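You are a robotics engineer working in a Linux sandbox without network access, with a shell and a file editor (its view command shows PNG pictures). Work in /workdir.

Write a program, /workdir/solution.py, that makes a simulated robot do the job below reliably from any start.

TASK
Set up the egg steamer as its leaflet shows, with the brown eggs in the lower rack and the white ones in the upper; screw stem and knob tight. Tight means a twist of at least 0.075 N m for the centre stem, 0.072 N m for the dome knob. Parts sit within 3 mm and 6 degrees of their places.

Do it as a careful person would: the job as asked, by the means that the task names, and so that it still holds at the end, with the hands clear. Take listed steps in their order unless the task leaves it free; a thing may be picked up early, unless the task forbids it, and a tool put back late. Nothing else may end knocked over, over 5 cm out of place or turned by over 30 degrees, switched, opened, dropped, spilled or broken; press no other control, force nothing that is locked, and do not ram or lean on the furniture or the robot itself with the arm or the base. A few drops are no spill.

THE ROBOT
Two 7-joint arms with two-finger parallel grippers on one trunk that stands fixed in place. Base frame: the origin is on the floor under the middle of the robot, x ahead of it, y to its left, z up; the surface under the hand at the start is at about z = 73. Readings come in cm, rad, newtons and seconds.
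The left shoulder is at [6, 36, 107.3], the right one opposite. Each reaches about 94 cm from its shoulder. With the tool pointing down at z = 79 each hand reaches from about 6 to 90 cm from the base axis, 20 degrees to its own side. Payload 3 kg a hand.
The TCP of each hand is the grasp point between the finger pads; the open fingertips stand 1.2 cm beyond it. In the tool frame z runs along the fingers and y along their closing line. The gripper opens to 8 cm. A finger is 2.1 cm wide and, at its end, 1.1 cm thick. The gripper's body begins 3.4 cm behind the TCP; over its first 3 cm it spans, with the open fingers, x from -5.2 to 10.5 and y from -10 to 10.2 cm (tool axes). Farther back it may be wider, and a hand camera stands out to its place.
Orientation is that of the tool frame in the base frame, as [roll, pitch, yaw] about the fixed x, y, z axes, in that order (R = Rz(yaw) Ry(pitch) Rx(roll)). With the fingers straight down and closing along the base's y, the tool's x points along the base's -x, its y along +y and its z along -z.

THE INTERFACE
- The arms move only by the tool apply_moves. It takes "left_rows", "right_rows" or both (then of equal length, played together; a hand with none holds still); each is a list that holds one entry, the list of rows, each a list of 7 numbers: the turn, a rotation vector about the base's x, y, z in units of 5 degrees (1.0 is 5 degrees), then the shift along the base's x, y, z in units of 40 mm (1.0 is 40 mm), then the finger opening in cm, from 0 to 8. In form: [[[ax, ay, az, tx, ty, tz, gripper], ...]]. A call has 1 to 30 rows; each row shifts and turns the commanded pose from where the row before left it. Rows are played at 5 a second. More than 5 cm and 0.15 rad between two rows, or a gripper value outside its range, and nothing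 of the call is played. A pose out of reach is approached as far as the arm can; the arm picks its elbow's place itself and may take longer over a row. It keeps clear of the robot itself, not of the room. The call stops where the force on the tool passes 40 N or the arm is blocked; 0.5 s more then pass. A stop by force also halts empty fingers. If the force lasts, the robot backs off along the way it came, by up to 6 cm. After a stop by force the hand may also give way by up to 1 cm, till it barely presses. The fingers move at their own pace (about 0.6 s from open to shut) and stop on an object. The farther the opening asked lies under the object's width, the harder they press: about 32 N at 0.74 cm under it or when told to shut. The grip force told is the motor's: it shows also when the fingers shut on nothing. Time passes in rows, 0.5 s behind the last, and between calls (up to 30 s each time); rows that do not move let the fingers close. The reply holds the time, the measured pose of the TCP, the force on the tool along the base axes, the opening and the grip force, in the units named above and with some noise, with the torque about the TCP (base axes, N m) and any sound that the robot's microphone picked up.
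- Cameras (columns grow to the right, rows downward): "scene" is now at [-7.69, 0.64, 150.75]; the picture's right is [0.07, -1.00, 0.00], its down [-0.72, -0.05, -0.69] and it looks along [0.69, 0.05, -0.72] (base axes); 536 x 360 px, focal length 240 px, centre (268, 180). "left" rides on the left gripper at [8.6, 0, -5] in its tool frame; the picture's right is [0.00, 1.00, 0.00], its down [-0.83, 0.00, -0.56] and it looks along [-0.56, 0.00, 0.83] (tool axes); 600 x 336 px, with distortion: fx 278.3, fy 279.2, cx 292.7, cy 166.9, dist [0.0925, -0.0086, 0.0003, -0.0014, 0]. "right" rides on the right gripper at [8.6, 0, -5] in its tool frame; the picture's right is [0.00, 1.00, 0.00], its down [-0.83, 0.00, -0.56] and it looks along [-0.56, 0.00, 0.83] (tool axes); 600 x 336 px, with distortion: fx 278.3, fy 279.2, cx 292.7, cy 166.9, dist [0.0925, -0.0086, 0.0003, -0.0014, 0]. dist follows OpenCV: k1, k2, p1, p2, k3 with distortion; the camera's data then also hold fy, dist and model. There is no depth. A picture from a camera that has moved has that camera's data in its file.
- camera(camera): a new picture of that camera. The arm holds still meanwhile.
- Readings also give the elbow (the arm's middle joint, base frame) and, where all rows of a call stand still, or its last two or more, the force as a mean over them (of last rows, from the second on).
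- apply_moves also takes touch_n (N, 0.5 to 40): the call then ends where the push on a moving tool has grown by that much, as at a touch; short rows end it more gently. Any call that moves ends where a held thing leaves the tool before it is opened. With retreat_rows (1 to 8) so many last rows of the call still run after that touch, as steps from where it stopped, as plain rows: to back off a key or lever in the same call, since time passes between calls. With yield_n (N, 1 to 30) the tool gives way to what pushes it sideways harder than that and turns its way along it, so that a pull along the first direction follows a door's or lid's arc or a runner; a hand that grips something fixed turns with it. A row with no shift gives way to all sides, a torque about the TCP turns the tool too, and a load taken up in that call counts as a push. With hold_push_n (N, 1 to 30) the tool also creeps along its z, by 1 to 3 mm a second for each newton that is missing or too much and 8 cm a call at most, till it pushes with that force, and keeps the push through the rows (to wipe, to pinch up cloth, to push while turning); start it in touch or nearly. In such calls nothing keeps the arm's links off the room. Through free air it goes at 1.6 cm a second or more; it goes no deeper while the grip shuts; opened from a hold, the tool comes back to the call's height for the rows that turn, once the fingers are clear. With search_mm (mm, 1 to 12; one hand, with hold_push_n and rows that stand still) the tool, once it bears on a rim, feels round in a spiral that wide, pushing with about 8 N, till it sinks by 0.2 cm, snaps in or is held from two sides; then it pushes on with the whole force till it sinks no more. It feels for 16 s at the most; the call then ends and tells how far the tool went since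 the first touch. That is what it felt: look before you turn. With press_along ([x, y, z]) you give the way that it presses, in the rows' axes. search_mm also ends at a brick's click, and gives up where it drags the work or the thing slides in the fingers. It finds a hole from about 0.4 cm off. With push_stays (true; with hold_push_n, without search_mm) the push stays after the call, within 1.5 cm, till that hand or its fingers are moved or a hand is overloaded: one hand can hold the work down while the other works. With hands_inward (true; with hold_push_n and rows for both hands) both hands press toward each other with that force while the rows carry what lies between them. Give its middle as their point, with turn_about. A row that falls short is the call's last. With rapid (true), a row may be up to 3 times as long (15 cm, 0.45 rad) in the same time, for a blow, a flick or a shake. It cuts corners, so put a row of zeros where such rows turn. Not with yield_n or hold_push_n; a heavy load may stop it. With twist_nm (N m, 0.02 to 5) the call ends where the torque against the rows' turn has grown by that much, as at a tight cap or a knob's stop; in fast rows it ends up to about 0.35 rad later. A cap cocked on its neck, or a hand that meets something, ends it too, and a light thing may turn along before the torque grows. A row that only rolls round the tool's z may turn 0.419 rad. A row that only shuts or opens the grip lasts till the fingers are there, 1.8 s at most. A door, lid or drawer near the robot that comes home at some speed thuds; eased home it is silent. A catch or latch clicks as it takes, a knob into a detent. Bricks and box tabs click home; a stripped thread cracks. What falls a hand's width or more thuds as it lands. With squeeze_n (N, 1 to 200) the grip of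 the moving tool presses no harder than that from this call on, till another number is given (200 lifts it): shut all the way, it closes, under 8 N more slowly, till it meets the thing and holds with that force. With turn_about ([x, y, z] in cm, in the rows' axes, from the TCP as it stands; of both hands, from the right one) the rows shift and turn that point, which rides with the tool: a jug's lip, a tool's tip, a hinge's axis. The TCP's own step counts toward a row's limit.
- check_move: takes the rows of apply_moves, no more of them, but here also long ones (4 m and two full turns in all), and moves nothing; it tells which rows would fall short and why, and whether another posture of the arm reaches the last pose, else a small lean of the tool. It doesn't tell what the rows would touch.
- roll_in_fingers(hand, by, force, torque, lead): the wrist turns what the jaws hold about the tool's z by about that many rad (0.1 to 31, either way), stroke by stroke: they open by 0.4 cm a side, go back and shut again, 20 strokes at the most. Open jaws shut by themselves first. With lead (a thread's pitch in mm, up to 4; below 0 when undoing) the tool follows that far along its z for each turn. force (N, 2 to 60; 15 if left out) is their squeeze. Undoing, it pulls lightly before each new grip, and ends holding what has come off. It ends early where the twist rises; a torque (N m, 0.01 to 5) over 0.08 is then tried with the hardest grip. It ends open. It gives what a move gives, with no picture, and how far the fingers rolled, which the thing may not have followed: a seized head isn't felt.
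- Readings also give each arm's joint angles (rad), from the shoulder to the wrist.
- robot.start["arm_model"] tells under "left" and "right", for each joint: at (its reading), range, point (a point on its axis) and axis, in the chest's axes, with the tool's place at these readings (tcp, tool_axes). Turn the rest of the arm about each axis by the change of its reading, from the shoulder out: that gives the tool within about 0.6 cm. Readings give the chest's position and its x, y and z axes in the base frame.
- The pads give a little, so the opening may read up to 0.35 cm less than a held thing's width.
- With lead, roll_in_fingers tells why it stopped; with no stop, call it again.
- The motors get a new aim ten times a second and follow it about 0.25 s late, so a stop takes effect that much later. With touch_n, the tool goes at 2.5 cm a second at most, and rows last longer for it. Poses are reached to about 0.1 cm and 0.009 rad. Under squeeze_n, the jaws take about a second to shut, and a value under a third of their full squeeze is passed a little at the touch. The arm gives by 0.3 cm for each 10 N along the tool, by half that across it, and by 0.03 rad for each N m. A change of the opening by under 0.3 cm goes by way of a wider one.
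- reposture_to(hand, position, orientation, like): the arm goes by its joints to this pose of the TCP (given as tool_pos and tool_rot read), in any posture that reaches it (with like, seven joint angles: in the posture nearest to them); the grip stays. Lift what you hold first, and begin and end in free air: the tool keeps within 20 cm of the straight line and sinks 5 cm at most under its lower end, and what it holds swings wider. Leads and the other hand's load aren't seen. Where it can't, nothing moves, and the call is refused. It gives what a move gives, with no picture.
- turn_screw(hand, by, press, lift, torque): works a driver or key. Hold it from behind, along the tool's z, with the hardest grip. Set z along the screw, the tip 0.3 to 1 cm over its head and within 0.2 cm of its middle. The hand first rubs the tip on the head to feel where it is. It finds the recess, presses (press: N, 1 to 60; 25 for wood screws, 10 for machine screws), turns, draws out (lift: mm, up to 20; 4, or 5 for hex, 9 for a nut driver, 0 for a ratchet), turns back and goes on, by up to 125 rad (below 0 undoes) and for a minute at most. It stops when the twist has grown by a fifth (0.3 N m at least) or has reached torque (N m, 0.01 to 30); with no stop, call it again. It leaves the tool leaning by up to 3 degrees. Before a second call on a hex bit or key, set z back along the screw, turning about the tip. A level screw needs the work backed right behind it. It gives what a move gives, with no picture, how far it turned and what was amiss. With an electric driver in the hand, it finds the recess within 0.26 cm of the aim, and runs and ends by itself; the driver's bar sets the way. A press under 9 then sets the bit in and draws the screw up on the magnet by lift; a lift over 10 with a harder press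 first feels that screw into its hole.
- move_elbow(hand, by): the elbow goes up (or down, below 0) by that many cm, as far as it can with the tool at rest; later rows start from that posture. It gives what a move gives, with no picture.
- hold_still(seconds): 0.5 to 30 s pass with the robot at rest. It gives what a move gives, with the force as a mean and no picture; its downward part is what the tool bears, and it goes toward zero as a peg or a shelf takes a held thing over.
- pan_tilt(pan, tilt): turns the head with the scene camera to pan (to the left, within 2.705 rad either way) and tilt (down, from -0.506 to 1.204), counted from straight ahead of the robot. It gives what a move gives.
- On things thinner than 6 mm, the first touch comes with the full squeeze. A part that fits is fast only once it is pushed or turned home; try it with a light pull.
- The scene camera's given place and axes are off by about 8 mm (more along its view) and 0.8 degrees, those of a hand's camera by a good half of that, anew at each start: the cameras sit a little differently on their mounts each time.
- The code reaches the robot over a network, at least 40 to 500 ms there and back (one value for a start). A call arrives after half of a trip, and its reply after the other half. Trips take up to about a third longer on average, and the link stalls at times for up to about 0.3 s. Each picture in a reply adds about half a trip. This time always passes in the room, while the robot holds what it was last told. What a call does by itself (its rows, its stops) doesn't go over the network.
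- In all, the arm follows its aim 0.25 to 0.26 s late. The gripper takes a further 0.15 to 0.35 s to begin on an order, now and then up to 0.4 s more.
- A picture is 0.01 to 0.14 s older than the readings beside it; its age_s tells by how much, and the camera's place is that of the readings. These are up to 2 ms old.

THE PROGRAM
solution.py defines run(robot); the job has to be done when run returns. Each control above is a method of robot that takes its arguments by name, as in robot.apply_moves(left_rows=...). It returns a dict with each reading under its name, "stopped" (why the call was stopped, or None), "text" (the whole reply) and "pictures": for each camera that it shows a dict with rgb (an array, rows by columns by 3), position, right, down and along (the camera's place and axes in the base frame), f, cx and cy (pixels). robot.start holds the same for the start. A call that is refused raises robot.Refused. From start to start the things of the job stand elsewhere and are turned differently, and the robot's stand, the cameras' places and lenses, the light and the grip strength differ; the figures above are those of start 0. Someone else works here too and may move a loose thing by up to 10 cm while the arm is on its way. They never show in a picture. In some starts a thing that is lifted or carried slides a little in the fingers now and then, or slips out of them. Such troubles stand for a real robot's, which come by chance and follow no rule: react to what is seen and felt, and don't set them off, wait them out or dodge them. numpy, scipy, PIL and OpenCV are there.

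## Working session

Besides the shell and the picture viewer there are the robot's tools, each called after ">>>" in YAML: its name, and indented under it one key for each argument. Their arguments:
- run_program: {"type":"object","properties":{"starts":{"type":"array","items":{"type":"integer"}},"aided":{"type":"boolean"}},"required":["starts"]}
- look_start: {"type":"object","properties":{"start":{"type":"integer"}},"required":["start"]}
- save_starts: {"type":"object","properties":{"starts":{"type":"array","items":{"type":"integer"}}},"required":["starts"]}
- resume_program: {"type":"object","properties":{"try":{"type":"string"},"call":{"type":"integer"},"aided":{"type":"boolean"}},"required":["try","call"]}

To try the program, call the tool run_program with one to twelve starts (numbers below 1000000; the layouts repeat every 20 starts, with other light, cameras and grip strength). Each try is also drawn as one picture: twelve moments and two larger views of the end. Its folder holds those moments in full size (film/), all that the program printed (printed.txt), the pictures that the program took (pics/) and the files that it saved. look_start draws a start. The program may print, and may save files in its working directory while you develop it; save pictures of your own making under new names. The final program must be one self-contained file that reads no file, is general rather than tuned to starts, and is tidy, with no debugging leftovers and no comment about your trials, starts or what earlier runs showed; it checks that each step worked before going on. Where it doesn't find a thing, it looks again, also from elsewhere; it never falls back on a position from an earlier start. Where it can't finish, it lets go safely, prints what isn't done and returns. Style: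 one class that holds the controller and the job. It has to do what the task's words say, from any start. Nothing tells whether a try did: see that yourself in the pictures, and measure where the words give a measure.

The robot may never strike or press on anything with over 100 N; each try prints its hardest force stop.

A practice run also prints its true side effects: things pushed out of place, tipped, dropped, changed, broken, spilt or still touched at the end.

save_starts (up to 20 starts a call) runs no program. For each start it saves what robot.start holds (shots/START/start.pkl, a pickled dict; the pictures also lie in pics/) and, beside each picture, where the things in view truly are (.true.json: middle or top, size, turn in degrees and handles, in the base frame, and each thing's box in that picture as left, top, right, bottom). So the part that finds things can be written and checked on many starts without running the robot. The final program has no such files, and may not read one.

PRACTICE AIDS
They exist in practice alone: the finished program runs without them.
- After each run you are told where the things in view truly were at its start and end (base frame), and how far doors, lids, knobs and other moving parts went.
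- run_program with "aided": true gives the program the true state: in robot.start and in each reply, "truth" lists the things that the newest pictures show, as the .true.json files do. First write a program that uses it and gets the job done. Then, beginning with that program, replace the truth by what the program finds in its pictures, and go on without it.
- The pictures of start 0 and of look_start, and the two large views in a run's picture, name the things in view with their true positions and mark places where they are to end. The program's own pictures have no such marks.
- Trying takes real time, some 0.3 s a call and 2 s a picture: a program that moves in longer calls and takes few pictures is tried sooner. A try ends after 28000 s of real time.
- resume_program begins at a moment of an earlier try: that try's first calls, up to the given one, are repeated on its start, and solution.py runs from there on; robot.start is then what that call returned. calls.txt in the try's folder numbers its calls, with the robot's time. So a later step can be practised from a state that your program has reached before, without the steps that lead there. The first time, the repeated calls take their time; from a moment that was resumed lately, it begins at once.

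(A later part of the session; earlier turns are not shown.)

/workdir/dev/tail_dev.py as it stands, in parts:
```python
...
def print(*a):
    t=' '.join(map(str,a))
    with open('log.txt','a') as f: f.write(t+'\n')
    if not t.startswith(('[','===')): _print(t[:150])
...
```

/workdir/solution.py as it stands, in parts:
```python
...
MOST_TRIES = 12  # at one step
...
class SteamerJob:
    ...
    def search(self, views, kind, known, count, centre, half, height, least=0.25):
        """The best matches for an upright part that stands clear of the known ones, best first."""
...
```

```bash
cd /workdir && sed -n 520,1010p solution.py
```

```text
        tile = 24
        counts = [int(np.ceil(2 * side / step / tile)) for side in half]
        xs, ys = (middle + step * (np.arange(count * tile) - count * tile / 2) for middle, count in zip(centre, counts))
        total, sighted = np.zeros((2, len(xs), len(ys)))
        for view, i, j in ((v, i, j) for v in views for i in range(counts[0]) for j in range(counts[1])):
            cell = np.s_[i * tile:(i + 1) * tile, j * tile:(j + 1) * tile]
            spots = np.stack(np.meshgrid(xs[cell[0]], ys[cell[1]], sample.pos[2], indexing='ij'), axis=-1)
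            spots = spots.reshape(-1, 1, 3)
            shown = self.in_picture(view, self.project(view, spots[:, 0] + 2 * UP), -20)
            if not shown.any():
                continue
            part = Record(kind=sample.kind, rot=sample.rot, pos=spots[shown, 0].mean(axis=0))
            wide = Record(**{**vars(view), 'hands': {}, 'size': view.size + 600, 'centre': view.centre + 300})
            points, _, normals, tones = self.visible_outline(wide, part, [part])
            if len(points) < 8:
                continue
            chosen = np.linspace(0, len(points) - 1, min(len(points), 90)).astype(int)
            points, normals, tones = points[chosen], normals[chosen], tones[chosen]
            pixels = self.project(view, points - part.pos + spots)
            inside = self.in_picture(view, pixels, 1)
            column, row = np.moveaxis(np.rint(pixels).astype(int) * inside[..., None], -1, 0)
            way = np.rint(np.arctan2(normals[:, 1], normals[:, 0]) * 8 / np.pi).astype(int) % 16
            match = np.zeros(inside.shape)
            for tone in np.unique(tones):
                mine = tones == tone
                match[:, mine] = self.edge_maps(view, tone)[way[mine], row[:, mine], column[:, mine]] / 255
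            inside &= ~self.hand_mask(view)[row, column]
            total[cell] += (match * inside).mean(axis=1).reshape(tile, tile)
            sighted[cell] += inside.mean(axis=1).reshape(tile, tile)
        return xs, ys, total / (np.maximum(sighted, 0.6) + 0.1)

    def hand_mask(self, view):
        """The pixels that a hand's own fingers cover."""
        if not hasattr(view, 'mask'):
            mask = np.zeros(view.size[::-1], np.uint8)
            if view.camera in view.hands:
                place, axes, opening = view.hands[view.camera]
                for box in finger_boxes(opening):
                    corners = np.stack(np.meshgrid(*box.T), axis=-1).reshape(-1, 3)
                    pixels = self.project(view, place + corners @ axes.T)
                    cv2.fillConvexPoly(mask, cv2.convexHull(pixels.astype(np.int32)), 1)
            view.mask = mask > 0
        return view.mask

    def colour_fits(self, views, part):
        if part.kind not in COLOURS:
            return True
        height, least, most = COLOURS[part.kind]
        middle, samples = part.pos + height * part.rot[:, 2], []
        for view in views:
            pixel = self.project(view, middle)
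            if self.in_picture(view, pixel, 5) and not self.hidden_by_hands(view, middle[None])[0]:
                column, row = np.rint(pixel).astype(int)
                yellow, red, light = (np.percentile(tone[row - 4:row + 5, column - 4:column + 5], 35)
                                      for tone in (view.tones[YELLOW], view.redness, view.tones[LIGHT]))
                samples.append([yellow / (light + 0.02), red / (light + 0.02), light])
        return np.sum(np.all((np.reshape(samples, (-1, 3)) > least) & (np.reshape(samples, (-1, 3)) < most), axis=1)) \
            > 0.45 * len(samples)

    def search(self, views, kind, known, count, centre, half, height, least=0.25):
        """The best matches for an upright part that stands clear of the known ones, best first."""
        radius = STOCK[kind][1]
        xs, ys, match = self.match_map(views, new_part(kind, [0, 0, height]), centre, half, 0.3)

        def rule_out(place, distance):
            match[np.hypot(xs[:, None] - place[0], ys - place[1]) < distance] = 0

        for other in known:
            if other.kind in STOCK:
                rule_out(other.pos, STOCK[other.kind][1] + radius - 1.5)
        found = []
        while len(found) < count and match.max() > least:
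            i, j = np.unravel_index(match.argmax(), match.shape)
            part = new_part(kind, [xs[i], ys[j], height])
            part.match = match[i, j]
            rule_out(part.pos, 1.5)
            if self.colour_fits(views, part):
                found.append(part)
                rule_out(part.pos, 2 * radius - 1.0)
                if kind == 'rack':
                    self.find_rack_yaw(views, part)
        return found

    def find_rack_yaw(self, views, rack):
        trials = [new_part('rack', rack.pos, yaw) for yaw in range(-45, 45, 15)]
        for trial in trials:
            self.fit(views[:2], [([trial], (0.3, 0.3, 0.3, 0.1, 0.1, 8))], reaches=(3, 2))
        best = max(trials, key=lambda trial: trial.share * trial.sighted)
        rack.rot = about_z(yaw_of(best.rot))

    def calibrate(self, views):
        """Find the error of one camera's mount from the large parts that it sees, and return those."""
        marks, centre = [], np.add(WORK_AREA[0], (0, 20 * SIDE[views[0].camera]))
        for kind in ('base', 'riser', 'rack'):
            marks += self.search(views[:1], kind, marks, STOCK[kind][0], centre, (21, 32), self.floor, least=0.42)
        groups = [([mark], (1, 1, 1, 0.01, 0.01, 5 * (mark.kind == 'rack'))) for mark in marks]
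        for count in range(1, len(views) + 1 if marks else 0):
            self.fit(views[:count], groups, reaches=(6, 4, 2.5), calibrate=True)
        return [mark for mark in marks if mark.share > 0.55]

    def identify(self, views, kind, count, centre, half, height):
        """Up to count parts of a kind, chosen among the best matches by how well their outlines fit."""
        found = self.search(views[::2] if len(views) > 4 else views, kind, self.parts, count + 3, centre, half, height)
        for part in found:
            self.fit(views, [([part], spread(part, 0.4, 0.1))], self.parts, reaches=(4, 2.5, 2))
        if kind in EGG_TONES and self.base:
            found = [egg if egg.share > 0.85 else self.fit_fallen_egg(views, egg) for egg in found]
            found = filter(self.is_credible, found)
        found = [part for part in found if part.share > 0.58 and part.sighted > 50
                 and all(np.linalg.norm(part.pos - known.pos) > 2.5 for known in self.parts if known.kind == kind)]
        return sorted(found, key=lambda part: -part.share - part.match)[:count]

    def fit_fallen_egg(self, views, egg):
        """The best fit for an egg that may lean or lie. Its ends are told apart only when it lies."""
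        def settled(start, rot):
            trial = displaced(start, rot=rot, pivot=middle_of(start))
            self.fit(views, [([trial], spread(egg, 0.6, 0.6, 25))], self.parts, reaches=(9, 6, 4, 2.5, 2))
            return trial

        def best_of(trials):
            return max([egg] + [trial for trial in trials if tilt_of(trial.rot) < 110],
                       key=lambda trial: trial.share - tilt_of(trial.rot) / 2000)

        best = best_of([settled(egg, turn(lean)) for lean in [0 * UP, *map(heading, range(0, 360, 90))]])
        return best_of([best, settled(best, np.eye(3)), settled(best, turn(np.pi * best.rot[:, 0]))])

    def is_credible(self, egg):
        """Whether a fitted egg is well seen and sunk neither into a cup nor into another egg."""
        gaps = [np.linalg.norm(middle_of(egg) - cup.pos) - 2.65 for cup in self.all_of('cup')]
        gaps += [np.linalg.norm(middle_of(egg) - middle_of(other)) - 3.5 for other in apart_from(self.parts, egg)
                 if other.kind in EGG_TONES]
        return egg.share > 0.75 and egg.sighted > 100 and min(gaps, default=1) > 0

    def read_base_yaw(self, views):
        """The base's heading from the lettering on its wall, which marks its front; None if it isn't seen."""
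        out = np.array([heading(angle) for angle in range(360)])
        ink, weight = np.zeros((2, 360))
        for view in views:
            eye = self.eye(view)[0]
            wall = self.base.pos + 7.5 * out[:, None] + np.multiply.outer([2.2, 2.5, 3.1, 3.35, 3.6, 4.2, 4.4], UP)
            pixels = self.project(view, wall)
            light = cv2.remap(view.tones[LIGHT], pixels.astype(np.float32), None, cv2.INTER_LINEAR)
            lifted = wall[:, 0] + 0.3 * out
            seen = self.in_picture(view, pixels).all(axis=1) & ~hidden_by_parts(lifted, eye, self.parts) \
                & ~self.hidden_by_hands(view, lifted)
            facing = seen * np.clip(np.sum(unit(eye - lifted) * out, axis=1) - 0.3, 0, None)
            ink += facing * (1 - light[:, 2:5].mean(axis=1) / (light[:, [0, 1, 5, 6]].mean(axis=1) + 0.01))
            weight += facing
        ink = (weight > 0.1) * (np.clip(ink / (weight + 1e-6), 0, 0.14) - 0.06)
        lettered = sum(np.roll(ink, shift) for shift in range(-29, 31))
        return wrap(lettered.argmax() - 181.0) if lettered.max() > 1.5 else None


    # ------------------------------------------------------------------ moving

    def call(self, control, **arguments):
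        """Use a control of the robot and keep its readings; a held part goes with the hand."""
        reply = getattr(self.robot, control)(**arguments)
        self.readings.update(reply)
        if self.grip:
            place, axes = self.pose(self.grip.hand)
            self.grip.part.pos, self.grip.part.rot = place + axes @ self.grip.pos, axes @ self.grip.rot
        return reply

    def pose(self, hand):
        return (np.array(self.readings[f'{hand}_tool_pos'], float),
                Rotation.from_euler('xyz', self.readings[f'{hand}_tool_rot']).as_matrix())

    def width(self, hand):
        return self.readings[f'{hand}_width']

    def rows_along(self, hand, poses, step, swing):
        rows, last = [], self.pose(hand)
        for pose in poses:
            for place, axes in poses_between(last, pose, step, swing):
                rows.append([*(np.degrees(turn_of(axes @ last[1].T)) / 5), *((place - last[0]) / 4)])
                last = place, axes
        return rows

    def shortfall(self, hand, grip):
        """Why the arm would fall short on a straight way to a grip; empty if it wouldn't."""
        rows = self.rows_along(hand, [backed_off(grip, 6), grip], 50, 1.0)
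        rows = [[*map(float, row), self.openings[hand]] for row in rows]
        return self.robot.check_move(**{f'{hand}_rows': [rows]}).get(f'{hand} hand would fall short', '')

    def play(self, rows, still=0, **guards):
        """Play the rows of one hand or both. True if a guard ended them; any other stop is a setback."""
        count = max(map(len, rows.values())) + still
        padded = {hand: [[*map(float, row), self.openings[hand]] for row in own + [[0] * 6] * (count - len(own))]
                  for hand, own in rows.items()}
        for first in range(0, count, 30):
            reply = self.call('apply_moves', **guards,
                              **{f'{hand}_rows': [own[first:first + 30]] for hand, own in padded.items()})
            if self.grip and (self.width(self.grip.hand) < self.grip.width - 0.5 or 'left the tool' in reply['text']):
                kind, self.grip = self.grip.part.kind, None
                raise RuntimeError(f'the {kind} has left the fingers')
            if 'out of reach' in reply['text']:
                raise RuntimeError('a pose is out of reach')
            if reply['stopped'] and 'touch_n' not in guards and 'twist_nm' not in guards:
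                raise RuntimeError(reply['stopped'])
            if reply['stopped']:
                return True
        return False

    def move(self, hand, *poses, step=4.0, swing=0.13, still=0, **guards):
        """Go through the poses. True if a guard ended the move before the last one."""
        stopped = self.play({hand: self.rows_along(hand, poses, step, swing)}, still, **guards)
        if not stopped and np.linalg.norm(self.pose(hand)[0] - poses[-1][0]) > 1.0:
            raise RuntimeError(f'the {hand} hand does not reach {np.round(poses[-1][0])}')
        return stopped

    def shift(self, hand, vector, **options):
        place, axes = self.pose(hand)
        return self.move(hand, (place + vector, axes), **options)

    def trim(self, hand, pose, tolerance=0.1):
        """Take out what a move has left of its error."""
        for _ in range(3):
            place, axes = self.pose(hand)
            if np.linalg.norm(pose[0] - place) + 10 * np.linalg.norm(turn_of(pose[1] @ axes.T)) < tolerance:
                return
            self.move(hand, pose, step=0.5, swing=0.03, still=1)

    def set_fingers(self, hand, opening, **guards):
        self.openings[hand] = float(opening)
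        self.play({hand: []}, still=1, **guards)

    def look(self, hand):
        picture = self.call('camera', camera=hand)['pictures'][hand]
        return self.make_view(hand, picture, {each: (*self.pose(each), self.width(each)) for each in SIDE})

    def viewpoint(self, hand, target, distance, yaw, lean):
        """The tool pose from which the hand's camera looks at target."""
        (mount, along), axes = self.sights[hand], tool_axes(yaw, lean)
        return target - axes @ (mount + distance * along), axes

    def obstacles(self, *without):
        return np.concatenate([np.zeros((0, 3))] + [surface(part.kind) @ part.rot.T + part.pos
                                                    for part in apart_from(self.parts, *without)])

    def clearance(self, pose, opening, points, grip=None):
        """Least distance from the points to a hand at that pose, and to what it grips."""
        points = points[(level_distance(points.T, pose[0][:, None]) < 22) & (points[:, 2] > pose[0][2] - 17)]
        gap = gap_to_boxes(points[points[:, 2] > pose[0][2] - 9], pose,
                           np.concatenate([HAND_BOXES, finger_boxes(opening)]))
        if grip:
            shape = surface(grip.part.kind)
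            gap = min(gap, gap_to_boxes(points, (pose[0] + pose[1] @ grip.pos, pose[1] @ grip.rot),
                                        np.array([[shape.min(axis=0), shape.max(axis=0)]])))
        return gap

    def travel(self, hand, goal, still=1):
        """Go to a pose by the lowest way that keeps the hand and its load clear of the parts."""
        start = self.pose(hand)
        grip = self.grip if self.grip and self.grip.hand == hand else None
        points = self.obstacles(grip and grip.part)
        opening = self.width(hand) if grip else max(self.width(hand), self.openings[hand])
        ends = [(pose[0], self.clearance(pose, opening, points, grip) - 0.3) for pose in (start, goal)]

        def is_free(route):
            return all(self.clearance(pose, opening, points, grip)
                       > min(2.0, *(gap + 0.15 * np.linalg.norm(pose[0] - end) for end, gap in ends))
                       for leg in zip([start] + route, route) for pose in poses_between(*leg, 2.5, 0.2))

        lowest = min(start[0][2], goal[0][2])
        if level_distance(start[0], goal[0]) > 8:
            lowest = max(lowest, self.floor + 9.5 + (start[0][2] - grip.part.pos[2] if grip else 2))
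        for height in np.arange(lowest, max(lowest + 1, self.floor + 44), 3.0):
            route = [(np.append(place[:2], max(place[2], height)), axes) for place, axes in (start, goal)] + [goal]
            route = [pose for before, pose in zip([start] + route, route)
                     if np.linalg.norm(pose[0] - before[0]) + np.linalg.norm(pose[1] - before[1]) > 1e-3] or [goal]
            if is_free(route):
                break
        self.move(hand, *route, step=3.0 if grip else 4.5, swing=0.11 if grip else 0.14, still=still)

    def park(self, hand):
        """Take an empty hand out of the way, and bring its arm back to the posture of the start."""
        pose = np.array([56.0, 46.0 * SIDE[hand], self.floor + 27]), tool_axes(0)
        if np.linalg.norm(self.pose(hand)[0] - pose[0]) > 2:
            self.travel(hand, pose, still=0)
        if self.is_twisted(hand):
            self.call('reposture_to', hand=hand, position=self.readings[f'{hand}_tool_pos'],
                      orientation=self.readings[f'{hand}_tool_rot'], like=self.postures[hand])

    def is_twisted(self, hand):
        return np.abs(np.subtract(self.readings[f'{hand}_joint angles'], self.postures[hand])[[0, 2]]).min() > 0.8

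    def look_at(self, hand, target, distance, yaw, lean):
        """A view of target, from farther off where the hand would come too near a part."""
        points, self.openings[hand] = self.obstacles(), 8.0
        poses = [self.viewpoint(hand, target, distance + farther, yaw, lean) for farther in range(0, 20, 2)]
        self.travel(hand, next((pose for pose in poses if self.clearance(pose, 8, points) > 2), poses[-1]), still=2)
        return self.look(hand)

    def look_round(self, hand, foot):
        """Views from three sides of what stands at foot."""
        self.park(OTHER[hand])
        return [self.look_at(hand, foot + 2 * UP, 26, yaw * SIDE[hand], 5) for yaw in (-75, -10, 50)]

    # ------------------------------------------------------------------ finding

    def all_of(self, kind):
        return [part for part in self.parts if part.kind == kind]

    def steamer(self):
        """The base with all that has been put on it."""
        return [self.base] + [part for part in apart_from(self.parts, self.base) if part.placed]

    def on_axis(self, height):
        return self.base.pos + height * UP

    def hand_for(self, place):
        return 'left' if place[1] > self.base.pos[1] - 2 else 'right'

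    def sweeps(self):
        """More and more views of the table, six with each hand's camera at a time."""
        views = []
        for reach, side, distance in ((64, 20, 34), (60, 24, 40), (58, 17, 36)):
            fresh = []
            for yaw, lean, farther in ((0, -10, 4), (-25, -10, 0), (-55, -15, -2), (-20, -34, -1), (55, -15, -2),
                                       (25, 5, 0)):
                self.play({hand: self.rows_along(hand, [self.viewpoint(
                    hand, np.array([reach, side * sign, self.floor + 1]), distance + farther, yaw, lean)], 4.5, 0.14)
                    for hand, sign in SIDE.items()}, still=2)
                fresh += [self.look(hand) for hand in SIDE]
            views += sorted(fresh, key=lambda view: view.camera)
            yield views

    def survey(self):
        """Look over the table, calibrate the hands' cameras on the large parts and find every part."""
        for views in self.sweeps():
            left, right = self.calibrate(views[-12:-6]), self.calibrate(views[-6:])
            if not (left and right):
                continue
            self.floor, self.parts = np.median([mark.pos[2] for mark in left + right]), []
            for mark in sorted(left + right, key=lambda mark: -mark.share * mark.sighted):
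                if all(level_distance(mark.pos, part.pos) > 8 for part in self.parts):
                    mark.pos[2] = self.floor
                    self.parts.append(mark)
            places = np.array([part.pos[:2] for part in self.parts])
            if self.take_stock(views, (places.min(axis=0) + places.max(axis=0)) / 2, np.ptp(places, axis=0) / 2 + 7):
                self.fit(views, [([part], spread(part, 0.3, 0.005)) for part in self.parts if part.kind in STOCK],
                         self.parts, reaches=(3, 2, 2), calibrate=True)
                self.base = self.all_of('base')[0]
                self.base.placed = True
                return
        raise RuntimeError('not all parts are to be seen')

    def take_stock(self, views, centre, half):
        """Search for the parts that the list lacks, first round centre. True if all are there then."""
        for kind, (count, _, rise) in STOCK.items():
            for area, floor in (((centre, half), self.floor), (WORK_AREA, self.floor), (WORK_AREA, TABLE_HEIGHT)):
                missing = count - len(self.all_of(kind))
                for part in self.identify(views, kind, missing, *area, floor + rise) if missing > 0 else []:
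                    if tilt_of(part.rot) < 1:
                        part.pos[2] = floor + rise
                    self.parts.append(part)
        for kind in ('cup', 'holder'):
            known = self.all_of(kind)
            in_use = [new_part(kind, [*part.pos[:2], self.floor]) for part in self.parts
                      if STANDS.get(part.kind) == kind and not part.seat and not has_fallen(part)]
            if sum(all(level_distance(new.pos, old.pos) > 1.5 for old in known) for new in in_use) > len(in_use) / 2:
                self.parts = apart_from(self.parts, *known) + in_use
        return all(len(self.all_of(kind)) == count for kind, (count, _, _) in STOCK.items())

    def is_missing(self, views, part):
        """Whether the views show the place of a part, but not the part."""
        trial = displaced(part)
        self.fit(views, [([trial], spread(part, 0.3, 0.1))], apart_from(self.parts, part), reaches=(7, 4, 2.5))
        return trial.sighted > 20 and not (trial.share > 0.4 and np.linalg.norm(trial.pos - part.pos) < 0.4
                                           and self.colour_fits(views, trial))

    def find_steamer(self, views):
        """Measure where the steamer stands; if it has been moved, search for it."""
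        parts = self.steamer()
        turning = 6 * any(part.kind == 'rack' for part in parts)
        loose = (0.5, 0.5, 0.01, 0.01, 0.01, turning)
        if self.fit(views, [(parts, loose)], self.parts, reaches=(8, 5, 3, 2))[0] > 0.5:
            return
        trials = []
        for match in self.search(views, 'base', [], 4, self.base.pos[:2], (14, 14), self.base.pos[2], least=0.1):
            for yaw in range(-45, 45, 15) if turning else [0]:
                moved = [displaced(part, match.pos - self.base.pos, about_z(yaw), self.base.pos) for part in parts]
                trials.append((self.fit(views, [(moved, loose)], reaches=(5, 3, 2))[0], moved))
        share, moved = max(trials, key=lambda trial: trial[0], default=(0, None))
        if share < 0.5:
            raise RuntimeError('the steamer is not to be seen')
        for part, found in zip(parts, moved):
            part.pos, part.rot = found.pos, found.rot

    def find_all_again(self, views, spot):
        """Bring the list of parts up to date; the views are of the spot where something was amiss."""
        self.parts = [part for part in self.parts
                      if part.placed or part.kind not in STOCK or not self.is_missing(views, part)]
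        known = list(self.parts)
        if not self.take_stock(views, spot[:2], (14, 14)):
            for hand in SIDE:
                self.park(hand)
            views = next((more for more in self.sweeps() if self.take_stock(more, spot[:2], (14, 14))), None)
        if not views:
            raise RuntimeError('not all parts are to be seen')
        for part in apart_from(self.parts, *known):
            if part.kind in STOCK:
                self.fit(views, [([part], spread(part, 0.3, 0.2, 15 if part.kind in EGG_TONES else 0.5))], self.parts)

    def orient_base(self):
        """Read which way the base faces; the racks are lined up with it."""
        self.park('right')
        views = []
        for yaw in (-10, -70, 50):
            views.append(self.look_at('left', self.on_axis(4), 30, yaw, 15))
            self.find_steamer(views)
            facing = self.read_base_yaw(views)
            if facing is not None:
                self.base.rot = about_z(facing)
                return

    # ------------------------------------------------------------------ handling

    def grip_pose(self, hand, part, yaw, lean):
        """The pose that grips a part; yaw and lean are what the tool has once the part is upright."""
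        style, axes = GRIPS[part.kind], righting(part.rot[:, 2]).T @ tool_axes(yaw, lean)
        aside = RISER_RADIUS * SIDE[hand] if part.kind == 'riser' else 0
        return backed_off((part.pos + style.height * part.rot[:, 2] + aside * axes[:, 1], axes), style.back)

    def room_at(self, pose, part, points):
        """How far the open hand keeps from the points on its way to a grip."""
        return min(self.clearance(backed_off(pose, back), style_of(part).opening, points) for back in (0, 2, 5))

    def choose_grip(self, hand, part, yaw):
        """The grip near that yaw which is in reach and leaves the hand the most room: its merit and its pose."""
        points, enough = self.obstacles(part), 0.3 if self.is_on_steamer(part) else 1.5
        lean = GRIPS[part.kind].lean
        poses = {change: self.grip_pose(hand, part, yaw + change, lean) for change in range(-60, 61, 5)}
        ranked = sorted(((min(self.room_at(pose, part, points), enough) - abs(change) / 400, pose)
                         for change, pose in poses.items()), key=lambda choice: -choice[0])
        return next((choice for choice in ranked if 'stretched' not in self.shortfall(hand, choice[1])),
                    (-np.inf, ranked[0][1]))

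    def is_on_steamer(self, part):
        return level_distance(part.pos, self.base.pos) < STOCK['base'][1]

    def hover(self, hand, part, pose):
        """Open the fingers a little way back from a grip, with the other hand out of the way."""
        back, opening, other = backed_off(pose, 6), style_of(part).opening, self.pose(OTHER[hand])[0]
        if tilt_of(-pose[1]) > MOST_SLANT or self.clearance(back, opening, self.obstacles()) < 0:
            raise RuntimeError(f'there is no room to grip the {part.kind}')
        if level_distance(other, part.pos) < 30 or level_distance(other, self.base.pos) < 17:
            self.park(OTHER[hand])
        if self.is_twisted(hand):
            self.park(hand)
        self.openings[hand] = opening
        self.travel(hand, back, still=2)

    def reach_for(self, hand, part, pose):
        """Put the open fingers round a part, after a last look at it from close by."""
        self.spot = part.pos.copy()
        self.hover(hand, part, pose)
        if self.is_missing([self.look(hand)], part):
            if self.is_missing(self.look_round(self.hand_for(part.pos), part.pos), part):
                raise RuntimeError(f'the {part.kind} is not where it was')
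            self.hover(hand, part, pose)
        if self.move(hand, backed_off(pose, 0.3), step=0.5, still=1, touch_n=4):
            raise RuntimeError(f'the hand met something on its way to the {part.kind}')
        self.trim(hand, pose)

    def shut_on(self, hand, part, squeeze):
        self.set_fingers(hand, 0, squeeze_n=squeeze)
        if abs(self.width(hand) - style_of(part).width) > 0.4 + 0.1 * style_of(part).width:
            raise RuntimeError(f'the fingers did not shut on the {part.kind}')

    def fetch(self, hand, part, yaw):
        """Pick a part up, unless it is in the hand already."""
        if not self.grip:
            self.pick(hand, part, self.choose_grip(hand, part, yaw)[1])

    def pick(self, hand, part, aimed):
        self.doubted = part
        self.reach_for(hand, part, aimed)
        self.shut_on(hand, part, style_of(part).squeeze)
        place, axes = self.pose(hand)
        self.grip = Record(hand=hand, part=part, style=style_of(part), width=self.width(hand), source=(place, axes),
                           pos=(part.pos - place) @ axes, rot=axes.T @ part.rot)
        self.grip.pos[1] -= (aimed[0] - place) @ axes[:, 1]
        part.grips += 1
        self.lift()
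        if part.kind == 'riser':
            self.hold_as(self.given_way(RISER_SAG))

    def hold_as(self, model):
        """Take the held part to sit in the fingers as the model does."""
```

```bash
cd /workdir && sed -n 1010,1519p solution.py
```

```text
        """Take the held part to sit in the fingers as the model does."""
        grip, (place, axes) = self.grip, self.pose(self.grip.hand)
        grip.part.pos, grip.part.rot = model.pos, model.rot
        grip.pos, grip.rot = (model.pos - place) @ axes, axes.T @ model.rot

    def lift(self):
        """Raise the held part out of what it stands in, or off the stem."""
        part, rise = self.grip.part, self.grip.style.lift
        if part.kind != 'stem' and level_distance(part.pos, self.base.pos) < 2:
            rise = STEM_TOP + 1.5 - self.load_height()
        if self.shift(self.grip.hand, rise * UP, step=0.5, touch_n=8):
            raise RuntimeError(f'the {part.kind} is stuck')

    def carry_pose(self, foot, yaw, tilt=0.0):
        """The pose that stands the held part at foot, with the hand heading yaw and both tipped back by tilt."""
        axes = self.pose(self.grip.hand)[1]
        axes = righting(axes @ self.grip.rot[:, 2]) @ axes
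        axes = about_z(yaw) @ turn([0, -np.radians(tilt), 0]) @ about_z(-yaw_of(axes)) @ axes
        return foot - axes @ self.grip.pos, axes

    def watch(self, hand, height):
        """Stand an empty hand where its camera sees the steamer's axis at that height from the side."""
        self.openings[hand] = 8.0
        self.travel(hand, self.viewpoint(hand, self.on_axis(height), 34, -65 * SIDE[hand], 25))

    def given_way(self, drop):
        """The held part as it would be had it sunk by drop: the ring sags about its rim, other parts slide."""
        part, place = self.grip.part, self.pose(self.grip.hand)[0]
        if part.kind != 'riser':
            return displaced(part, -drop * UP)
        return displaced(part, rot=turn(drop / RISER_RADIUS * unit(np.cross(UP, part.pos - place))), pivot=place)

    def measure_load(self, cameras, sway=0.0, sink=0.3):
        """Measure how the held part sits in the fingers, where it may have slid, and where the steamer is."""
        part = self.grip.part
        views = [self.look(camera) for camera in cameras]
        trials = []
        for drop in (0, 2 * sink, 4 * sink):
            trial = self.given_way(drop)
            self.fit(views, [([trial], spread(part, 0.3, sink, sway))], apart_from(self.parts, part), (12, 8, 5, 3))
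            trials.append(trial)
            if trial.share > 0.75:
                break
        best = max(trials, key=lambda trial: trial.share)
        part.pos, part.rot = best.pos, best.rot
        shares = self.fit(views, [([part], spread(part, 0.2, min(sink, 0.2), sway / 2)), (self.steamer(), STEADY)],
                          self.parts, reaches=(7, 4, 3, 2, 2))
        if shares[0] < 0.35:
            raise RuntimeError(f'the {part.kind} is not seen in the hand')
        self.hold_as(part)
        if shares[1] < 0.4:
            raise RuntimeError('the steamer is not where it was')

    def aim(self, cameras, pose, sway=0.0, sink=0.3):
        """Bring the held part to where pose() wants it, correcting by what the cameras see."""
        hand = self.grip.hand
        for _ in range(3):
            self.measure_load(cameras, sway, sink)
            place, axes = self.pose(hand)
            wanted = pose()
            self.trim(hand, wanted, 0.07)
            if level_distance(wanted[0], place) < 0.3 and np.linalg.norm(turn_of(wanted[1] @ axes.T)) < 0.04:
                return

    def load_height(self):
        return self.grip.part.pos[2] - self.base.pos[2]

    def lower(self, height, step, force=3.0):
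        """Lower the held part's foot to that height over the base's foot. True if it touched on the way."""
        return self.shift(self.grip.hand, (height - self.load_height()) * UP, step=step, still=1, touch_n=force)

    def press(self):
        """Push the held part down gently, and give way to whatever guides it sideways."""
        self.play({self.grip.hand: []}, still=10, hold_push_n=4, press_along=[0, 0, -1], yield_n=1)

    def thread_on(self, above, past):
        """Lower the held part from one height to another; where it stands on an edge, try a little beside."""
        hand = self.grip.hand
        place, axes = self.pose(hand)
        hops = [radius * heading(angle) for radius, count in ((0.0, 1), (0.17, 6), (0.34, 10))
                for angle in np.arange(count) * 360 / count]
        for hop in hops:
            if hop.any():
                self.shift(hand, (above - self.load_height()) * UP, step=0.4)
                self.trim(hand, (np.append((place + hop)[:2], self.pose(hand)[0][2]), axes), 0.04)
            if self.lower(past - 0.2, 0.12):
                self.press()
            if self.load_height() < past:
                return
        raise RuntimeError(f'the {self.grip.part.kind} does not go on')

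    def set_down(self, height, slack):
        """Set the held part down where it should come to rest at that height."""
        if self.load_height() > height + 1.5:
            self.lower(height + 0.6, 0.4, 6)
        self.lower(height - slack, 0.12)
        for _ in range(3):
            self.press()
            if abs(self.load_height() - height) < slack:
                self.shift(self.grip.hand, 0.1 * UP)
                return
        raise RuntimeError(f'the {self.grip.part.kind} comes to rest {self.load_height() - height:+.1f} cm off')

    def let_go(self, hand, opening):
        self.grip = None
        self.set_fingers(hand, opening)
        self.shift(hand, 1.0 * UP, step=0.5)
        self.move(hand, backed_off(self.pose(hand), 5), step=1.5, still=2)

    def level_grips(self, egg, middle):
        """The grips round middle that have room and a level closing line: what each costs, and its pose."""
        board = [[*(middle[:2] + offset), self.floor] for offset in product(range(-12, 13, 2), repeat=2)]
        points, grips = np.concatenate([self.obstacles(egg), board]), []
        for yaw, lean in product(range(-105, 106, 15), range(-35, 36, 5)):
            pose = backed_off((middle, tool_axes(yaw, lean)), style_of(egg).back)
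            room = self.room_at(pose, egg, points)
            if room > 0:
                # A little chance keeps a grip that has failed from being chosen each time.
                grips.append((abs(lean) / 10 + abs(yaw) / 50 - 15 * min(room, 0.6) + 3 * self.chance.random(), pose))
        return grips

    def plan_move_to_cup(self, hand, egg, cups):
        """A grip for an egg, and the pose in one of the cups at which that grip holds it most nearly upright."""
        height, axis, plans = style_of(egg).height, egg.rot[:, 2], []
        puts = [put for cup in cups for put in self.level_grips(egg, cup.pos + (STOCK[egg.kind][2] + height) * UP)]
        for cost, grip in self.level_grips(egg, egg.pos + height * axis):
            held = axis @ grip[1]
            skew = np.degrees(np.arcsin(abs(held[1])))
            if skew < MOST_SKEW:
                plans += [(cost + more + skew / 2 + np.degrees(np.arccos(min(put[1][2] @ held, 1))), grip, put)
                          for more, put in puts]
        while plans:
            poses = min(plans, key=lambda plan: plan[0])[1:]
            beyond = next((pose for pose in poses if self.shortfall(hand, pose)), None)
            if beyond is None:
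                return poses
            plans = [plan for plan in plans if plan[1] is not beyond and plan[2] is not beyond]
        return None

    def move_to_cup(self, egg, cups):
        """Set an egg in one of the cups, turned as far toward upright as one grip allows. False if there is no way."""
        hand, self.doubted = self.hand_for(egg.pos), egg
        self.park(OTHER[hand])
        plan = self.plan_move_to_cup(hand, egg, cups)
        if plan is None:
            return False
        grip, (place, axes) = plan
        self.pick(hand, egg, grip)
        self.travel(hand, (place + 2.5 * UP, axes))
        self.shift(hand, -3 * UP, step=0.2, touch_n=3)
        self.let_go(hand, self.grip.style.opening)
        views = self.look_round(self.hand_for(place), np.append(place[:2], self.floor))
        self.fit(views, [([egg], spread(egg, 0.3, 0.2, 15))], self.parts, reaches=(9, 6, 4, 2.5, 2))
        if not self.is_credible(egg):
            raise RuntimeError(f'the {egg.kind} is not where it was set down')
        return True

    def stand_up(self, egg):
        """Stand a fallen egg in an empty cup; where a neighbour leaves no room, that is first moved away."""
        def distance(part):
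            return level_distance(part.pos, middle_of(egg))

        for _ in range(5):
            others = [part for part in apart_from(self.parts, egg) if part.kind in EGG_TONES and not part.placed]
            empty = sorted((cup for cup in self.all_of('cup')
                            if all(level_distance(cup.pos, middle_of(other)) > 3 for other in others)), key=distance)
            far = [cup for cup in empty if distance(cup) > 8][-2:]
            if not (self.move_to_cup(egg, empty[:2]) or others and self.move_to_cup(min(others, key=distance), far)):
                break
            if not has_fallen(egg):
                return
        raise RuntimeError(f'there is no way to stand the {egg.kind} up')

    # ------------------------------------------------------------------ checking

    def assign(self, kind, support, offset, merit=lambda part: -part.pos[0]):
        """The part for a seat on a support: the one that was chosen for it before, else the best that is free."""
        parts = self.all_of(kind)
        chosen = [part for part in parts if part.seat and part.seat[0] is support and np.allclose(part.seat[1], offset)]
        part = chosen[0] if chosen else max((part for part in parts if not part.seat), key=merit)
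        part.seat = support, offset
        return part

    def inspect(self, views, part, play=0.0):
        """Measure a part at its seat; it counts as placed if it sits well, at most play higher. True if it is there."""
        part.pos, part.rot = seat_of(part) + play / 2 * UP, about_z(yaw_of(part.rot))
        rest = apart_from(self.steamer(), part), STEADY
        self.fit(views, [([part], spread(part, 0.3, 0.3)), rest], self.parts, reaches=(9, 6, 4, 2.5))
        sway, tilt = TILTS[part.kind]
        self.fit(views, [([part], spread(part, 0.2, 0.2, sway)), rest], self.parts, reaches=(3, 2.5, 2, 2))
        error = part.pos + EGG_HALF * (part.rot[:, 2] - UP) - seat_of(part)
        error[2] -= np.clip(error[2], 0, play)
        skew = wrap(yaw_of(part.rot) - yaw_of(self.base.rot), 90) if part.kind == 'rack' else 0
        excess = max(np.linalg.norm(error) / 0.3, tilt_of(part.rot) / tilt, abs(skew) / 5)
        seen = part.share > 0.45 and self.colour_fits(views, part)
        # The limits widen with each new grip and each passed look, so that noise can't keep the job going round.
        part.placed = seen and excess < 0.75 + 0.25 * max(part.grips + part.passes, 1)
        part.passes += part.placed
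        return seen

    def check(self, views, part):
        self.doubted, self.spot = part, seat_of(part)
        if not (self.inspect(views, part) and part.placed):
            raise RuntimeError(f'the {part.kind} does not sit well')
        self.doubted = None

    def release(self, cameras):
        """Let go of a part that has been set down, and check it."""
        hand, part = self.grip.hand, self.grip.part
        self.let_go(hand, self.grip.style.opening)
        self.check([self.look(camera) for camera in cameras], part)

    # ------------------------------------------------------------------ screwing

    def wrist_room(self, hand, sense):
        """How many degrees the wrist can still roll; sense 1 tightens and -1 undoes."""
        (low, high), angle = self.wrist_ranges[hand], self.readings[f'{hand}_joint angles'][6]
        return max(np.degrees(angle - low if sense * SIDE[hand] > 0 else high - angle) - 12, 0)

    def roll(self, hand, degrees, rate=23.5, **guards):
        """Turn the tool about its own z (above 0 tightens), rate degrees a row. True if a guard ended it."""
        count = max(int(np.ceil(abs(degrees) / rate)), 1)
        row = [*(self.pose(hand)[1][:, 2] * degrees / count / 5), 0, 0, 0]
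        return self.play({hand: [row] * count}, **guards)

    def wind_back(self, hand, part, squeeze):
        """Let go of a threaded part, turn the wrist back by whole sixths of a turn and take hold again."""
        self.set_fingers(hand, GRIPS[part.kind].width + 1.0)
        self.roll(hand, -60 * (self.wrist_room(hand, -1) // 60))
        self.trim(hand, self.grip_pose(hand, part, yaw_of(self.pose(hand)[1]), 0))
        self.shut_on(hand, part, squeeze)

    def start_thread(self):
        """Turn the held part onto its thread, and make sure by a light pull that the thread has taken."""
        hand, part, thread = self.grip.hand, self.grip.part, THREADS[self.grip.part.kind]
        self.set_fingers(hand, 0, squeeze_n=thread.light)
        self.roll(hand, self.wrist_room(hand, 1), 15, twist_nm=0.06, hold_push_n=max(thread.push, 3))
        height = self.load_height()
        self.set_fingers(hand, 0, squeeze_n=GRIPS[part.kind].squeeze)
        self.shift(hand, 0.6 * UP, step=0.06, touch_n=5)
        if self.load_height() > height + 0.3:
            self.roll(hand, yaw_of(self.pose(hand)[1]) + 30 * SIDE[hand])
            raise RuntimeError(f'the thread of the {part.kind} has not taken')
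        self.grip = None
        part.pos, part.rot, part.placed = seat_of(part) + thread.length * UP, np.eye(3), True
        self.fit([self.look(camera) for camera in SIDE], [(self.steamer(), STEADY)], self.parts, reaches=(7, 4, 3, 2))

    def tighten(self, hand, part):
        """Turn on slowly with a firm grip and add a margin. True if the part then bears more twist than is asked."""
        thread = THREADS[part.kind]

        def reaches(twist):
            self.wind_back(hand, part, thread.firm)
            self.roll(hand, thread.sweep, 1.5, twist_nm=twist, hold_push_n=thread.push)
            return 'torque grew' in self.readings['text']

        if not reaches(LEAST_TWIST):
            return False
        reaches(MOST_TWIST)
        return reaches(LEAST_TWIST)

    def screw_home(self, hand, part):
        """Run a part down with a light grip that slips before harm is done, then tighten and check it."""
        thread = THREADS[part.kind]
        for _ in range(16):
            self.wind_back(hand, part, thread.light)
            sweep = self.wrist_room(hand, 1)
            stopped = self.roll(hand, sweep, 20, twist_nm=0.05, hold_push_n=thread.push)
            part.pos[2] = max(part.pos[2] - PITCH * sweep / 360, seat_of(part)[2])
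            if stopped and self.tighten(hand, part):
                break
        else:
            raise RuntimeError(f'the {part.kind} does not get tight')
        self.let_go(hand, GRIPS[part.kind].opening)
        self.roll(hand, yaw_of(self.pose(hand)[1]) + 30 * SIDE[hand], still=2)
        self.watch(OTHER[hand], part.seat[1][2] + GRIPS[part.kind].height / 2)
        self.check([self.look(camera) for camera in SIDE], part)

    # ------------------------------------------------------------------ the leaflet's steps

    def handling(self, part):
        """The hand for a part, the heading that suits that hand, and the cameras."""
        hand = self.grip.hand if self.grip else self.hand_for(part.pos)
        return hand, -30 * SIDE[hand], (hand, OTHER[hand])

    def fit_stem(self):
        stem = self.assign('stem', self.base, STEM_SEAT * UP)
        hand, yaw, cameras = self.handling(stem)
        if stem.placed:
            self.reach_for(hand, stem, self.choose_grip(hand, stem, yaw)[1])
        else:
            self.fetch(hand, stem, yaw)
            self.travel(hand, self.carry_pose(self.on_axis(12), yaw))
            self.watch(OTHER[hand], 11)
            self.measure_load(cameras, sway=2)
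            self.move(hand, self.carry_pose(self.on_axis(STUD_TOP + 1.2), yaw), step=1.5, still=2)
            # Against the base's floor the stem's foot can't be made out, so its height is not measured again.
            self.aim(cameras, lambda: self.carry_pose(self.on_axis(STUD_TOP + 0.7), yaw), sway=1, sink=0.005)
            self.thread_on(STUD_TOP + 0.5, STUD_TOP - 0.3)
            self.set_down(STEM_SEAT + THREADS['stem'].length, 0.6)
            self.start_thread()
        self.screw_home(hand, stem)

    def fit_rack(self, height):
        rack = self.assign('rack', self.base, height * UP)
        if rack.placed:
            return
        hand, yaw, cameras = self.handling(rack)
        usual = 1.5 * yaw

        def above(foot):
            turned = yaw_of(rack.rot) - yaw_of(self.pose(hand)[1])
            return self.carry_pose(self.on_axis(foot), usual + wrap(yaw_of(self.base.rot) - turned - usual, 90))

        self.fetch(hand, rack, usual - wrap(yaw_of(self.base.rot) - yaw_of(rack.rot), 90) / 2)
        self.travel(hand, above(STEM_TOP + 2))
        self.watch(OTHER[hand], 18)
        self.aim(cameras, lambda: above(STEM_TOP + 0.7), sway=3)
        self.thread_on(STEM_TOP + 0.4, STEM_TOP - 0.8)
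        if self.load_height() > STEM_SHOULDER + 0.2:
            self.lower(STEM_SHOULDER + 0.2, 0.4, 6)
        self.thread_on(STEM_SHOULDER + 0.2, STEM_SHOULDER - 1.2)
        self.set_down(height, 0.4)
        self.release(cameras)

    def fit_egg(self, egg, hand, yaw):
        def above(rise):
            return self.carry_pose(seat_of(egg) + rise * UP, yaw)

        if has_fallen(egg) and not self.grip and not self.is_on_steamer(egg):
            self.stand_up(egg)
        self.park(OTHER[hand])
        self.fetch(hand, egg, yaw if self.is_on_steamer(egg) else -45 * SIDE[hand])
        sway = tilt_of(egg.rot) / 2 if egg.grips > 1 or tilt_of(egg.rot) > 3 else 0.0
        self.travel(hand, backed_off(above(2.5), 4), still=0)
        if self.move(hand, above(2.5), above(1.8), step=0.5, still=2, touch_n=5):
            raise RuntimeError('the egg met something on its way')
        self.aim([hand], lambda: above(1.0), sway)
        self.set_down(seat_of(egg)[2] - self.base.pos[2], 0.4)
        self.let_go(hand, GRIPS[egg.kind].opening)
        egg.pos, egg.placed, self.doubted = seat_of(egg), True, None

    def fill_rack(self, kind):
        rack = max((part for part in self.all_of('rack') if part.placed), key=lambda part: part.pos[2])
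        nests = sorted((np.append(nest, -EGG_SINK) for nest in NESTS), key=lambda nest: (rack.rot @ nest)[1])

        def merit(egg):
            return -10 if has_fallen(egg) else self.choose_grip(hand, egg, -45 * SIDE[hand])[0]

        for hand, pair in (('left', nests[2:]), ('right', nests[:2])):
            if not self.grip:
                self.park(OTHER[hand])
            for nest in sorted(pair, key=lambda nest: -(rack.rot @ nest)[0]):
                egg = self.assign(kind, rack, nest, merit)
                out = rack.rot @ nest
                if not egg.placed:
                    self.fit_egg(egg, hand, SIDE[hand] * max(np.degrees(np.arctan2(abs(out[1]), out[0])) - 180, -115))
        views = self.look_round('right', rack.pos)
        for egg in self.all_of(kind):
            self.check(views, egg)

    def fit_riser(self):
        """Held by its rim, the ring is set down rear edge first, so that the hand stays clear of the stem."""
        riser = self.assign('riser', self.base, LEDGE * UP)
        if riser.placed:
            return
        hand, usual, cameras = self.handling(riser)

        def tipped(rise, tilt):
            offset = RISER_RADIUS * np.array([np.cos(np.radians(tilt)) - 1, 0, np.sin(np.radians(tilt))])
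            return self.carry_pose(self.on_axis(LEDGE + rise) + offset, 0, tilt)

        self.fetch(hand, riser, usual)
        self.travel(hand, self.carry_pose(self.on_axis(STEM_TOP + 4), 0))
        self.watch(OTHER[hand], 18)
        self.measure_load(cameras, sway=8)
        stem = surface('stem') + self.all_of('stem')[0].pos
        tilt = next((tilt for tilt in range(6, 18) if self.clearance(tipped(0, tilt), 1, stem) > 0.3), 18)
        self.move(hand, tipped(STEM_TOP - LEDGE, tilt), tipped(8, tilt), step=1.5, swing=0.05, still=2)
        self.aim(cameras, lambda: tipped(7, tilt), sway=3)
        self.move(hand, tipped(1.5, tilt), step=0.4, still=2, touch_n=3)
        self.aim(cameras, lambda: tipped(1.0, tilt), sway=2)
        self.lower(self.load_height() - 1.3, 0.1)
        self.release(cameras)

    def fit_dome(self):
        dome = self.assign('dome', self.base, UPPER_SEAT * UP)
        if dome.placed:
            return
        hand, yaw, cameras = self.handling(dome)
        entry = STEM_TOP - DOME_ROOF
        self.fetch(hand, dome, yaw)
        self.travel(hand, self.carry_pose(self.on_axis(STEM_TOP + 2.5), yaw))
        self.watch(OTHER[hand], 20)
        self.measure_load(cameras)
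        self.move(hand, self.carry_pose(self.on_axis(entry + 3), yaw), step=1.5, still=2)
        self.aim(cameras, lambda: self.carry_pose(self.on_axis(entry + 0.7), yaw))
        self.thread_on(entry + 0.5, entry - 0.6)
        self.set_down(UPPER_SEAT, 0.4)
        self.release(cameras)

    def fit_knob(self):
        knob = self.assign('knob', self.base, KNOB_SEAT * UP)
        hand, yaw, cameras = self.handling(knob)
        if knob.placed:
            self.reach_for(hand, knob, self.choose_grip(hand, knob, yaw)[1])
        else:
            self.fetch(hand, knob, yaw)
            yaw = -100 * SIDE[hand]  # lets the other camera see between the fingers
            self.travel(hand, self.carry_pose(self.on_axis(STEM_TOP + 2.5), yaw))
            self.move(hand, self.carry_pose(self.on_axis(STEM_TOP + 1.3), yaw), step=1.0)
            self.watch(OTHER[hand], 20)
            self.aim(cameras, lambda: self.carry_pose(self.on_axis(STEM_TOP + 0.5), yaw))
            self.thread_on(STEM_TOP + 0.3, STEM_TOP - 0.26)
            self.set_down(KNOB_SEAT + THREADS['knob'].length, 0.6)
            self.start_thread()
        self.screw_home(hand, knob)

    # ------------------------------------------------------------------ the job

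    def get_clear(self):
        """Take the hands, and what they hold, away from the parts."""
        for hand in SIDE:
            if self.grip and self.grip.hand == hand:
                self.lift()
            elif self.openings[hand] == 0 or self.clearance(self.pose(hand), self.width(hand), self.obstacles()) < 3:
                self.let_go(hand, self.openings[hand] or min(self.width(hand) + 1.5, 8))

    def recover(self):
        """After a setback, get clear and look again at whatever may have moved."""
        self.get_clear()
        if not self.base:
            return
        if self.grip and self.grip.style is GRIPS['fallen egg']:
            self.put_back()
        if self.grip:
            if self.is_on_steamer(self.grip.part):
                self.watch(OTHER[self.grip.hand], 10)
                self.find_steamer([self.look(OTHER[self.grip.hand])])
            return
        for hand in SIDE:
            self.park(hand)
        part = self.doubted
        spot = self.spot if part is None else np.append(part.pos[:2], self.floor)
        at_seat = part is not None and part.seat and level_distance(part.pos, seat_of(part)) < 1.5
        if part is not None and not at_seat:
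            self.parts, self.doubted = apart_from(self.parts, part), None
        views = self.look_round(self.hand_for(spot), seat_of(part) if at_seat else spot)
        if level_distance(spot, self.base.pos) < 20:
            self.find_steamer(views)
        if at_seat and not self.inspect(views, part, THREADS[part.kind].length if part.kind in THREADS else 0.0):
            self.parts = apart_from(self.parts, part)
        self.doubted = None
        self.find_all_again(views, spot)

    def put_back(self):
        """Set the held part down where it was taken from."""
        hand, style, (place, axes) = self.grip.hand, self.grip.style, self.grip.source
        self.park(OTHER[hand])
        self.travel(hand, (place + (style.lift + 1) * UP, axes))
        self.move(hand, (place, axes), step=0.2, touch_n=4)
        self.let_go(hand, style.opening)

    def wind_up(self):
        """End with the hands empty and clear of everything."""
        for _ in range(3):
            try:
                self.get_clear()
                if self.grip:
                    self.put_back()
                for hand in SIDE:
                    self.park(hand)
                return
            except (RuntimeError, self.robot.Refused) as setback:
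                print(f'While clearing away: {setback}')

    def attempt(self, name, step):
        """Do a step, with a recovery and a new try after each setback. True once it has worked."""
        for tries in range(MOST_TRIES):
            try:
                if tries:
                    self.recover()
                step()
                return True
            except (RuntimeError, ValueError, self.robot.Refused) as setback:
                print(f'Setback at "{name}": {setback}')
        return False

    def steps(self):
        return [('find the parts', self.survey),
                ('screw the stem tight', self.fit_stem),
                ('see which way the base faces', self.orient_base),
                ('put the lower rack in', lambda: self.fit_rack(LEDGE)),
                ('put the brown eggs in', lambda: self.fill_rack('brown egg')),
                ('put the riser ring on', self.fit_riser),
                ('put the upper rack in', lambda: self.fit_rack(UPPER_SEAT)),
                ('put the white eggs in', lambda: self.fill_rack('white egg')),
                ('put the dome on', self.fit_dome),
                ('screw the knob tight', self.fit_knob)]

    def run(self):
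        steps = self.steps()
        while steps and self.attempt(*steps[0]):
            steps.pop(0)
        self.wind_up()
        print('Not done: ' + '; '.join(name for name, _ in steps) if steps else 'The steamer is set up.')


def run(robot):
    SteamerJob(robot).run()
```

```bash
cd /workdir && sed -n 1,6p runs/058_start83/calls.txt | cut -c1-260; echo ...; grep -n -i "twist" runs/058_start83/calls.txt | tail -12 | cut -c1-320; echo; for r in runs/057_start* runs/058_start*; do cmp -s $r/solution.py solution.py && echo "$r same file"; done; echo; ls -d runs/05*; for r in runs/05[0-6]_start*; do [ -f $r/printed.txt ] && grep -H -i -E "probe|twist|Mz" $r/printed.txt | cut -c1-220 | tail -4; done | tail -40
```

```text
1 1.5 s apply_moves
2 1.7 s camera
3 2.1 s camera
4 4.3 s apply_moves
5 4.5 s camera
6 4.9 s camera
...

runs/057_start74 same file
runs/057_start76 same file
runs/057_start77 same file
runs/057_start78 same file
runs/057_start79 same file
runs/057_start80 same file
runs/058_start81 same file
runs/058_start82 same file
runs/058_start83 same file
runs/058_start84 same file
runs/058_start85 same file
runs/058_start86 same file

runs/050_start67
runs/051_start69
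runs/051_start70
runs/051_start71
runs/051_start72
runs/051_start73
runs/052_start26
runs/052_start33
runs/052_start36
runs/052_start41
runs/052_start70
runs/053_start13
runs/053_start16
runs/053_start2
runs/053_start5
runs/053_start70
runs/053_start9
runs/054_start1
runs/054_start12
runs/054_start3
runs/054_start8
runs/055_start13
runs/055_start16
runs/055_start2
runs/055_start7
runs/056_start15
runs/056_start16
runs/056_start18
runs/056_start4
runs/057_start74
runs/057_start76
runs/057_start77
runs/057_start78
runs/057_start79
runs/057_start80
runs/058_start81
runs/058_start82
runs/058_start83
runs/058_start84
runs/058_start85
runs/058_start86
runs/050_start67/printed.txt:twist@knob turn ['0.431@-2', '0.478@-5', '0.669@-7', '0.436@-10', '0.141@-13']
runs/051_start69/printed.txt:twist@knob turn ['0.208@242', '0.211@239', '0.211@236', '0.231@233', '0.218@230']
runs/051_start70/printed.txt:twist@knob turn ['0.427@-2', '0.465@-5', '0.150@-8', '0.095@-12', '0.090@-14']
runs/051_start71/printed.txt:twist@knob turn ['0.161@239', '0.148@236', '0.206@233', '0.201@231', '0.201@228']
runs/051_start72/printed.txt:twist@knob turn ['0.168@242', '0.201@239', '0.213@236', '0.218@233', '0.231@230']
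runs/051_start73/printed.txt:twist@knob turn ['0.201@242', '0.203@239', '0.171@236', '0.211@233', '0.203@230']
```

```bash
cd /workdir && cat dev/p2.py; python3 - <<'E'
import re,glob
def block(p):
    s=open(p).read()
    a=s.index('    def wrist_room'); b=s.index("the leaflet's steps")
    return s[a:b], re.search(r'THREADS = .*?MOST_TRIES', s, re.S).group(0)
final=block('solution.py')
for r in sorted(glob.glob('runs/05[0-6]_start*/solution.py')):
    try: print(r, block(r)==final)
    except Exception as e: print(r, e)
E
```

```text
# the job as it is (no truth used), then an independent reading of how tight stem and knob are
class Probe(SteamerJob):
    def roll(self,hand,degrees,rate=23.5,**g):
        y=yaw_of(self.pose(hand)[1]); r=super().roll(hand,degrees,rate,**g)
        if g.get('twist_nm',0)>0.09: self.log.append('%.3f:%s/%.0f'%(g['twist_nm'],'T' if 'torque grew' in self.readings['text'] else 'other' if r else '-',y-yaw_of(self.pose(hand)[1])))
        return r
def run(robot):
    j=Probe(robot); j.log=[]; j.run(); print('strokes',' '.join(j.log))
    def T():
        r=j.call('camera',camera='right'); return {t['name'][-4:]:t['yaw']+90 for t in r['truth'] if t['name'] in('dome knob','steamer base','centre stem')}
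    j.watch('right',17); print('turn at the end',T())
    knob=j.all_of('knob')[0]; hand='left'; j.openings[hand]=5
    pose=j.grip_pose(hand,knob,0,0)
    j.travel(hand,backed_off(pose,6)); j.move(hand,pose,step=0.5,still=1); j.trim(hand,pose)
    zero=np.mean([j.call('hold_still',seconds=0.5)['left_moment'][2] for _ in range(12)])
    j.shut_on(hand,knob,25)
    out=[]
    for k in range(5):
        M=[]
        for i in range(4):
            j.roll(hand,0.75,1.5); M.append(j.readings['left_moment'][2])
        out.append('%.3f@%d'%(abs(np.mean(M)-zero),T()['knob']))
    print('twist@knob turn',out)
    j.let_go(hand,5); j.wind_up()
runs/050_start67/solution.py False
runs/051_start69/solution.py True
runs/051_start70/solution.py True
runs/051_start71/solution.py True
runs/051_start72/solution.py True
runs/051_start73/solution.py True
runs/052_start26/solution.py True
runs/052_start33/solution.py True
runs/052_start36/solution.py True
runs/052_start41/solution.py True
runs/052_start70/solution.py True
runs/053_start13/solution.py True
runs/053_start16/solution.py True
runs/053_start2/solution.py True
runs/053_start5/solution.py True
runs/053_start70/solution.py True
runs/053_start9/solution.py True
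runs/054_start1/solution.py True
runs/054_start12/solution.py True
runs/054_start3/solution.py True
runs/054_start8/solution.py True
runs/055_start13/solution.py True
runs/055_start16/solution.py True
runs/055_start2/solution.py True
runs/055_start7/solution.py True
runs/056_start15/solution.py True
runs/056_start16/solution.py True
runs/056_start18/solution.py True
runs/056_start4/solution.py True
```

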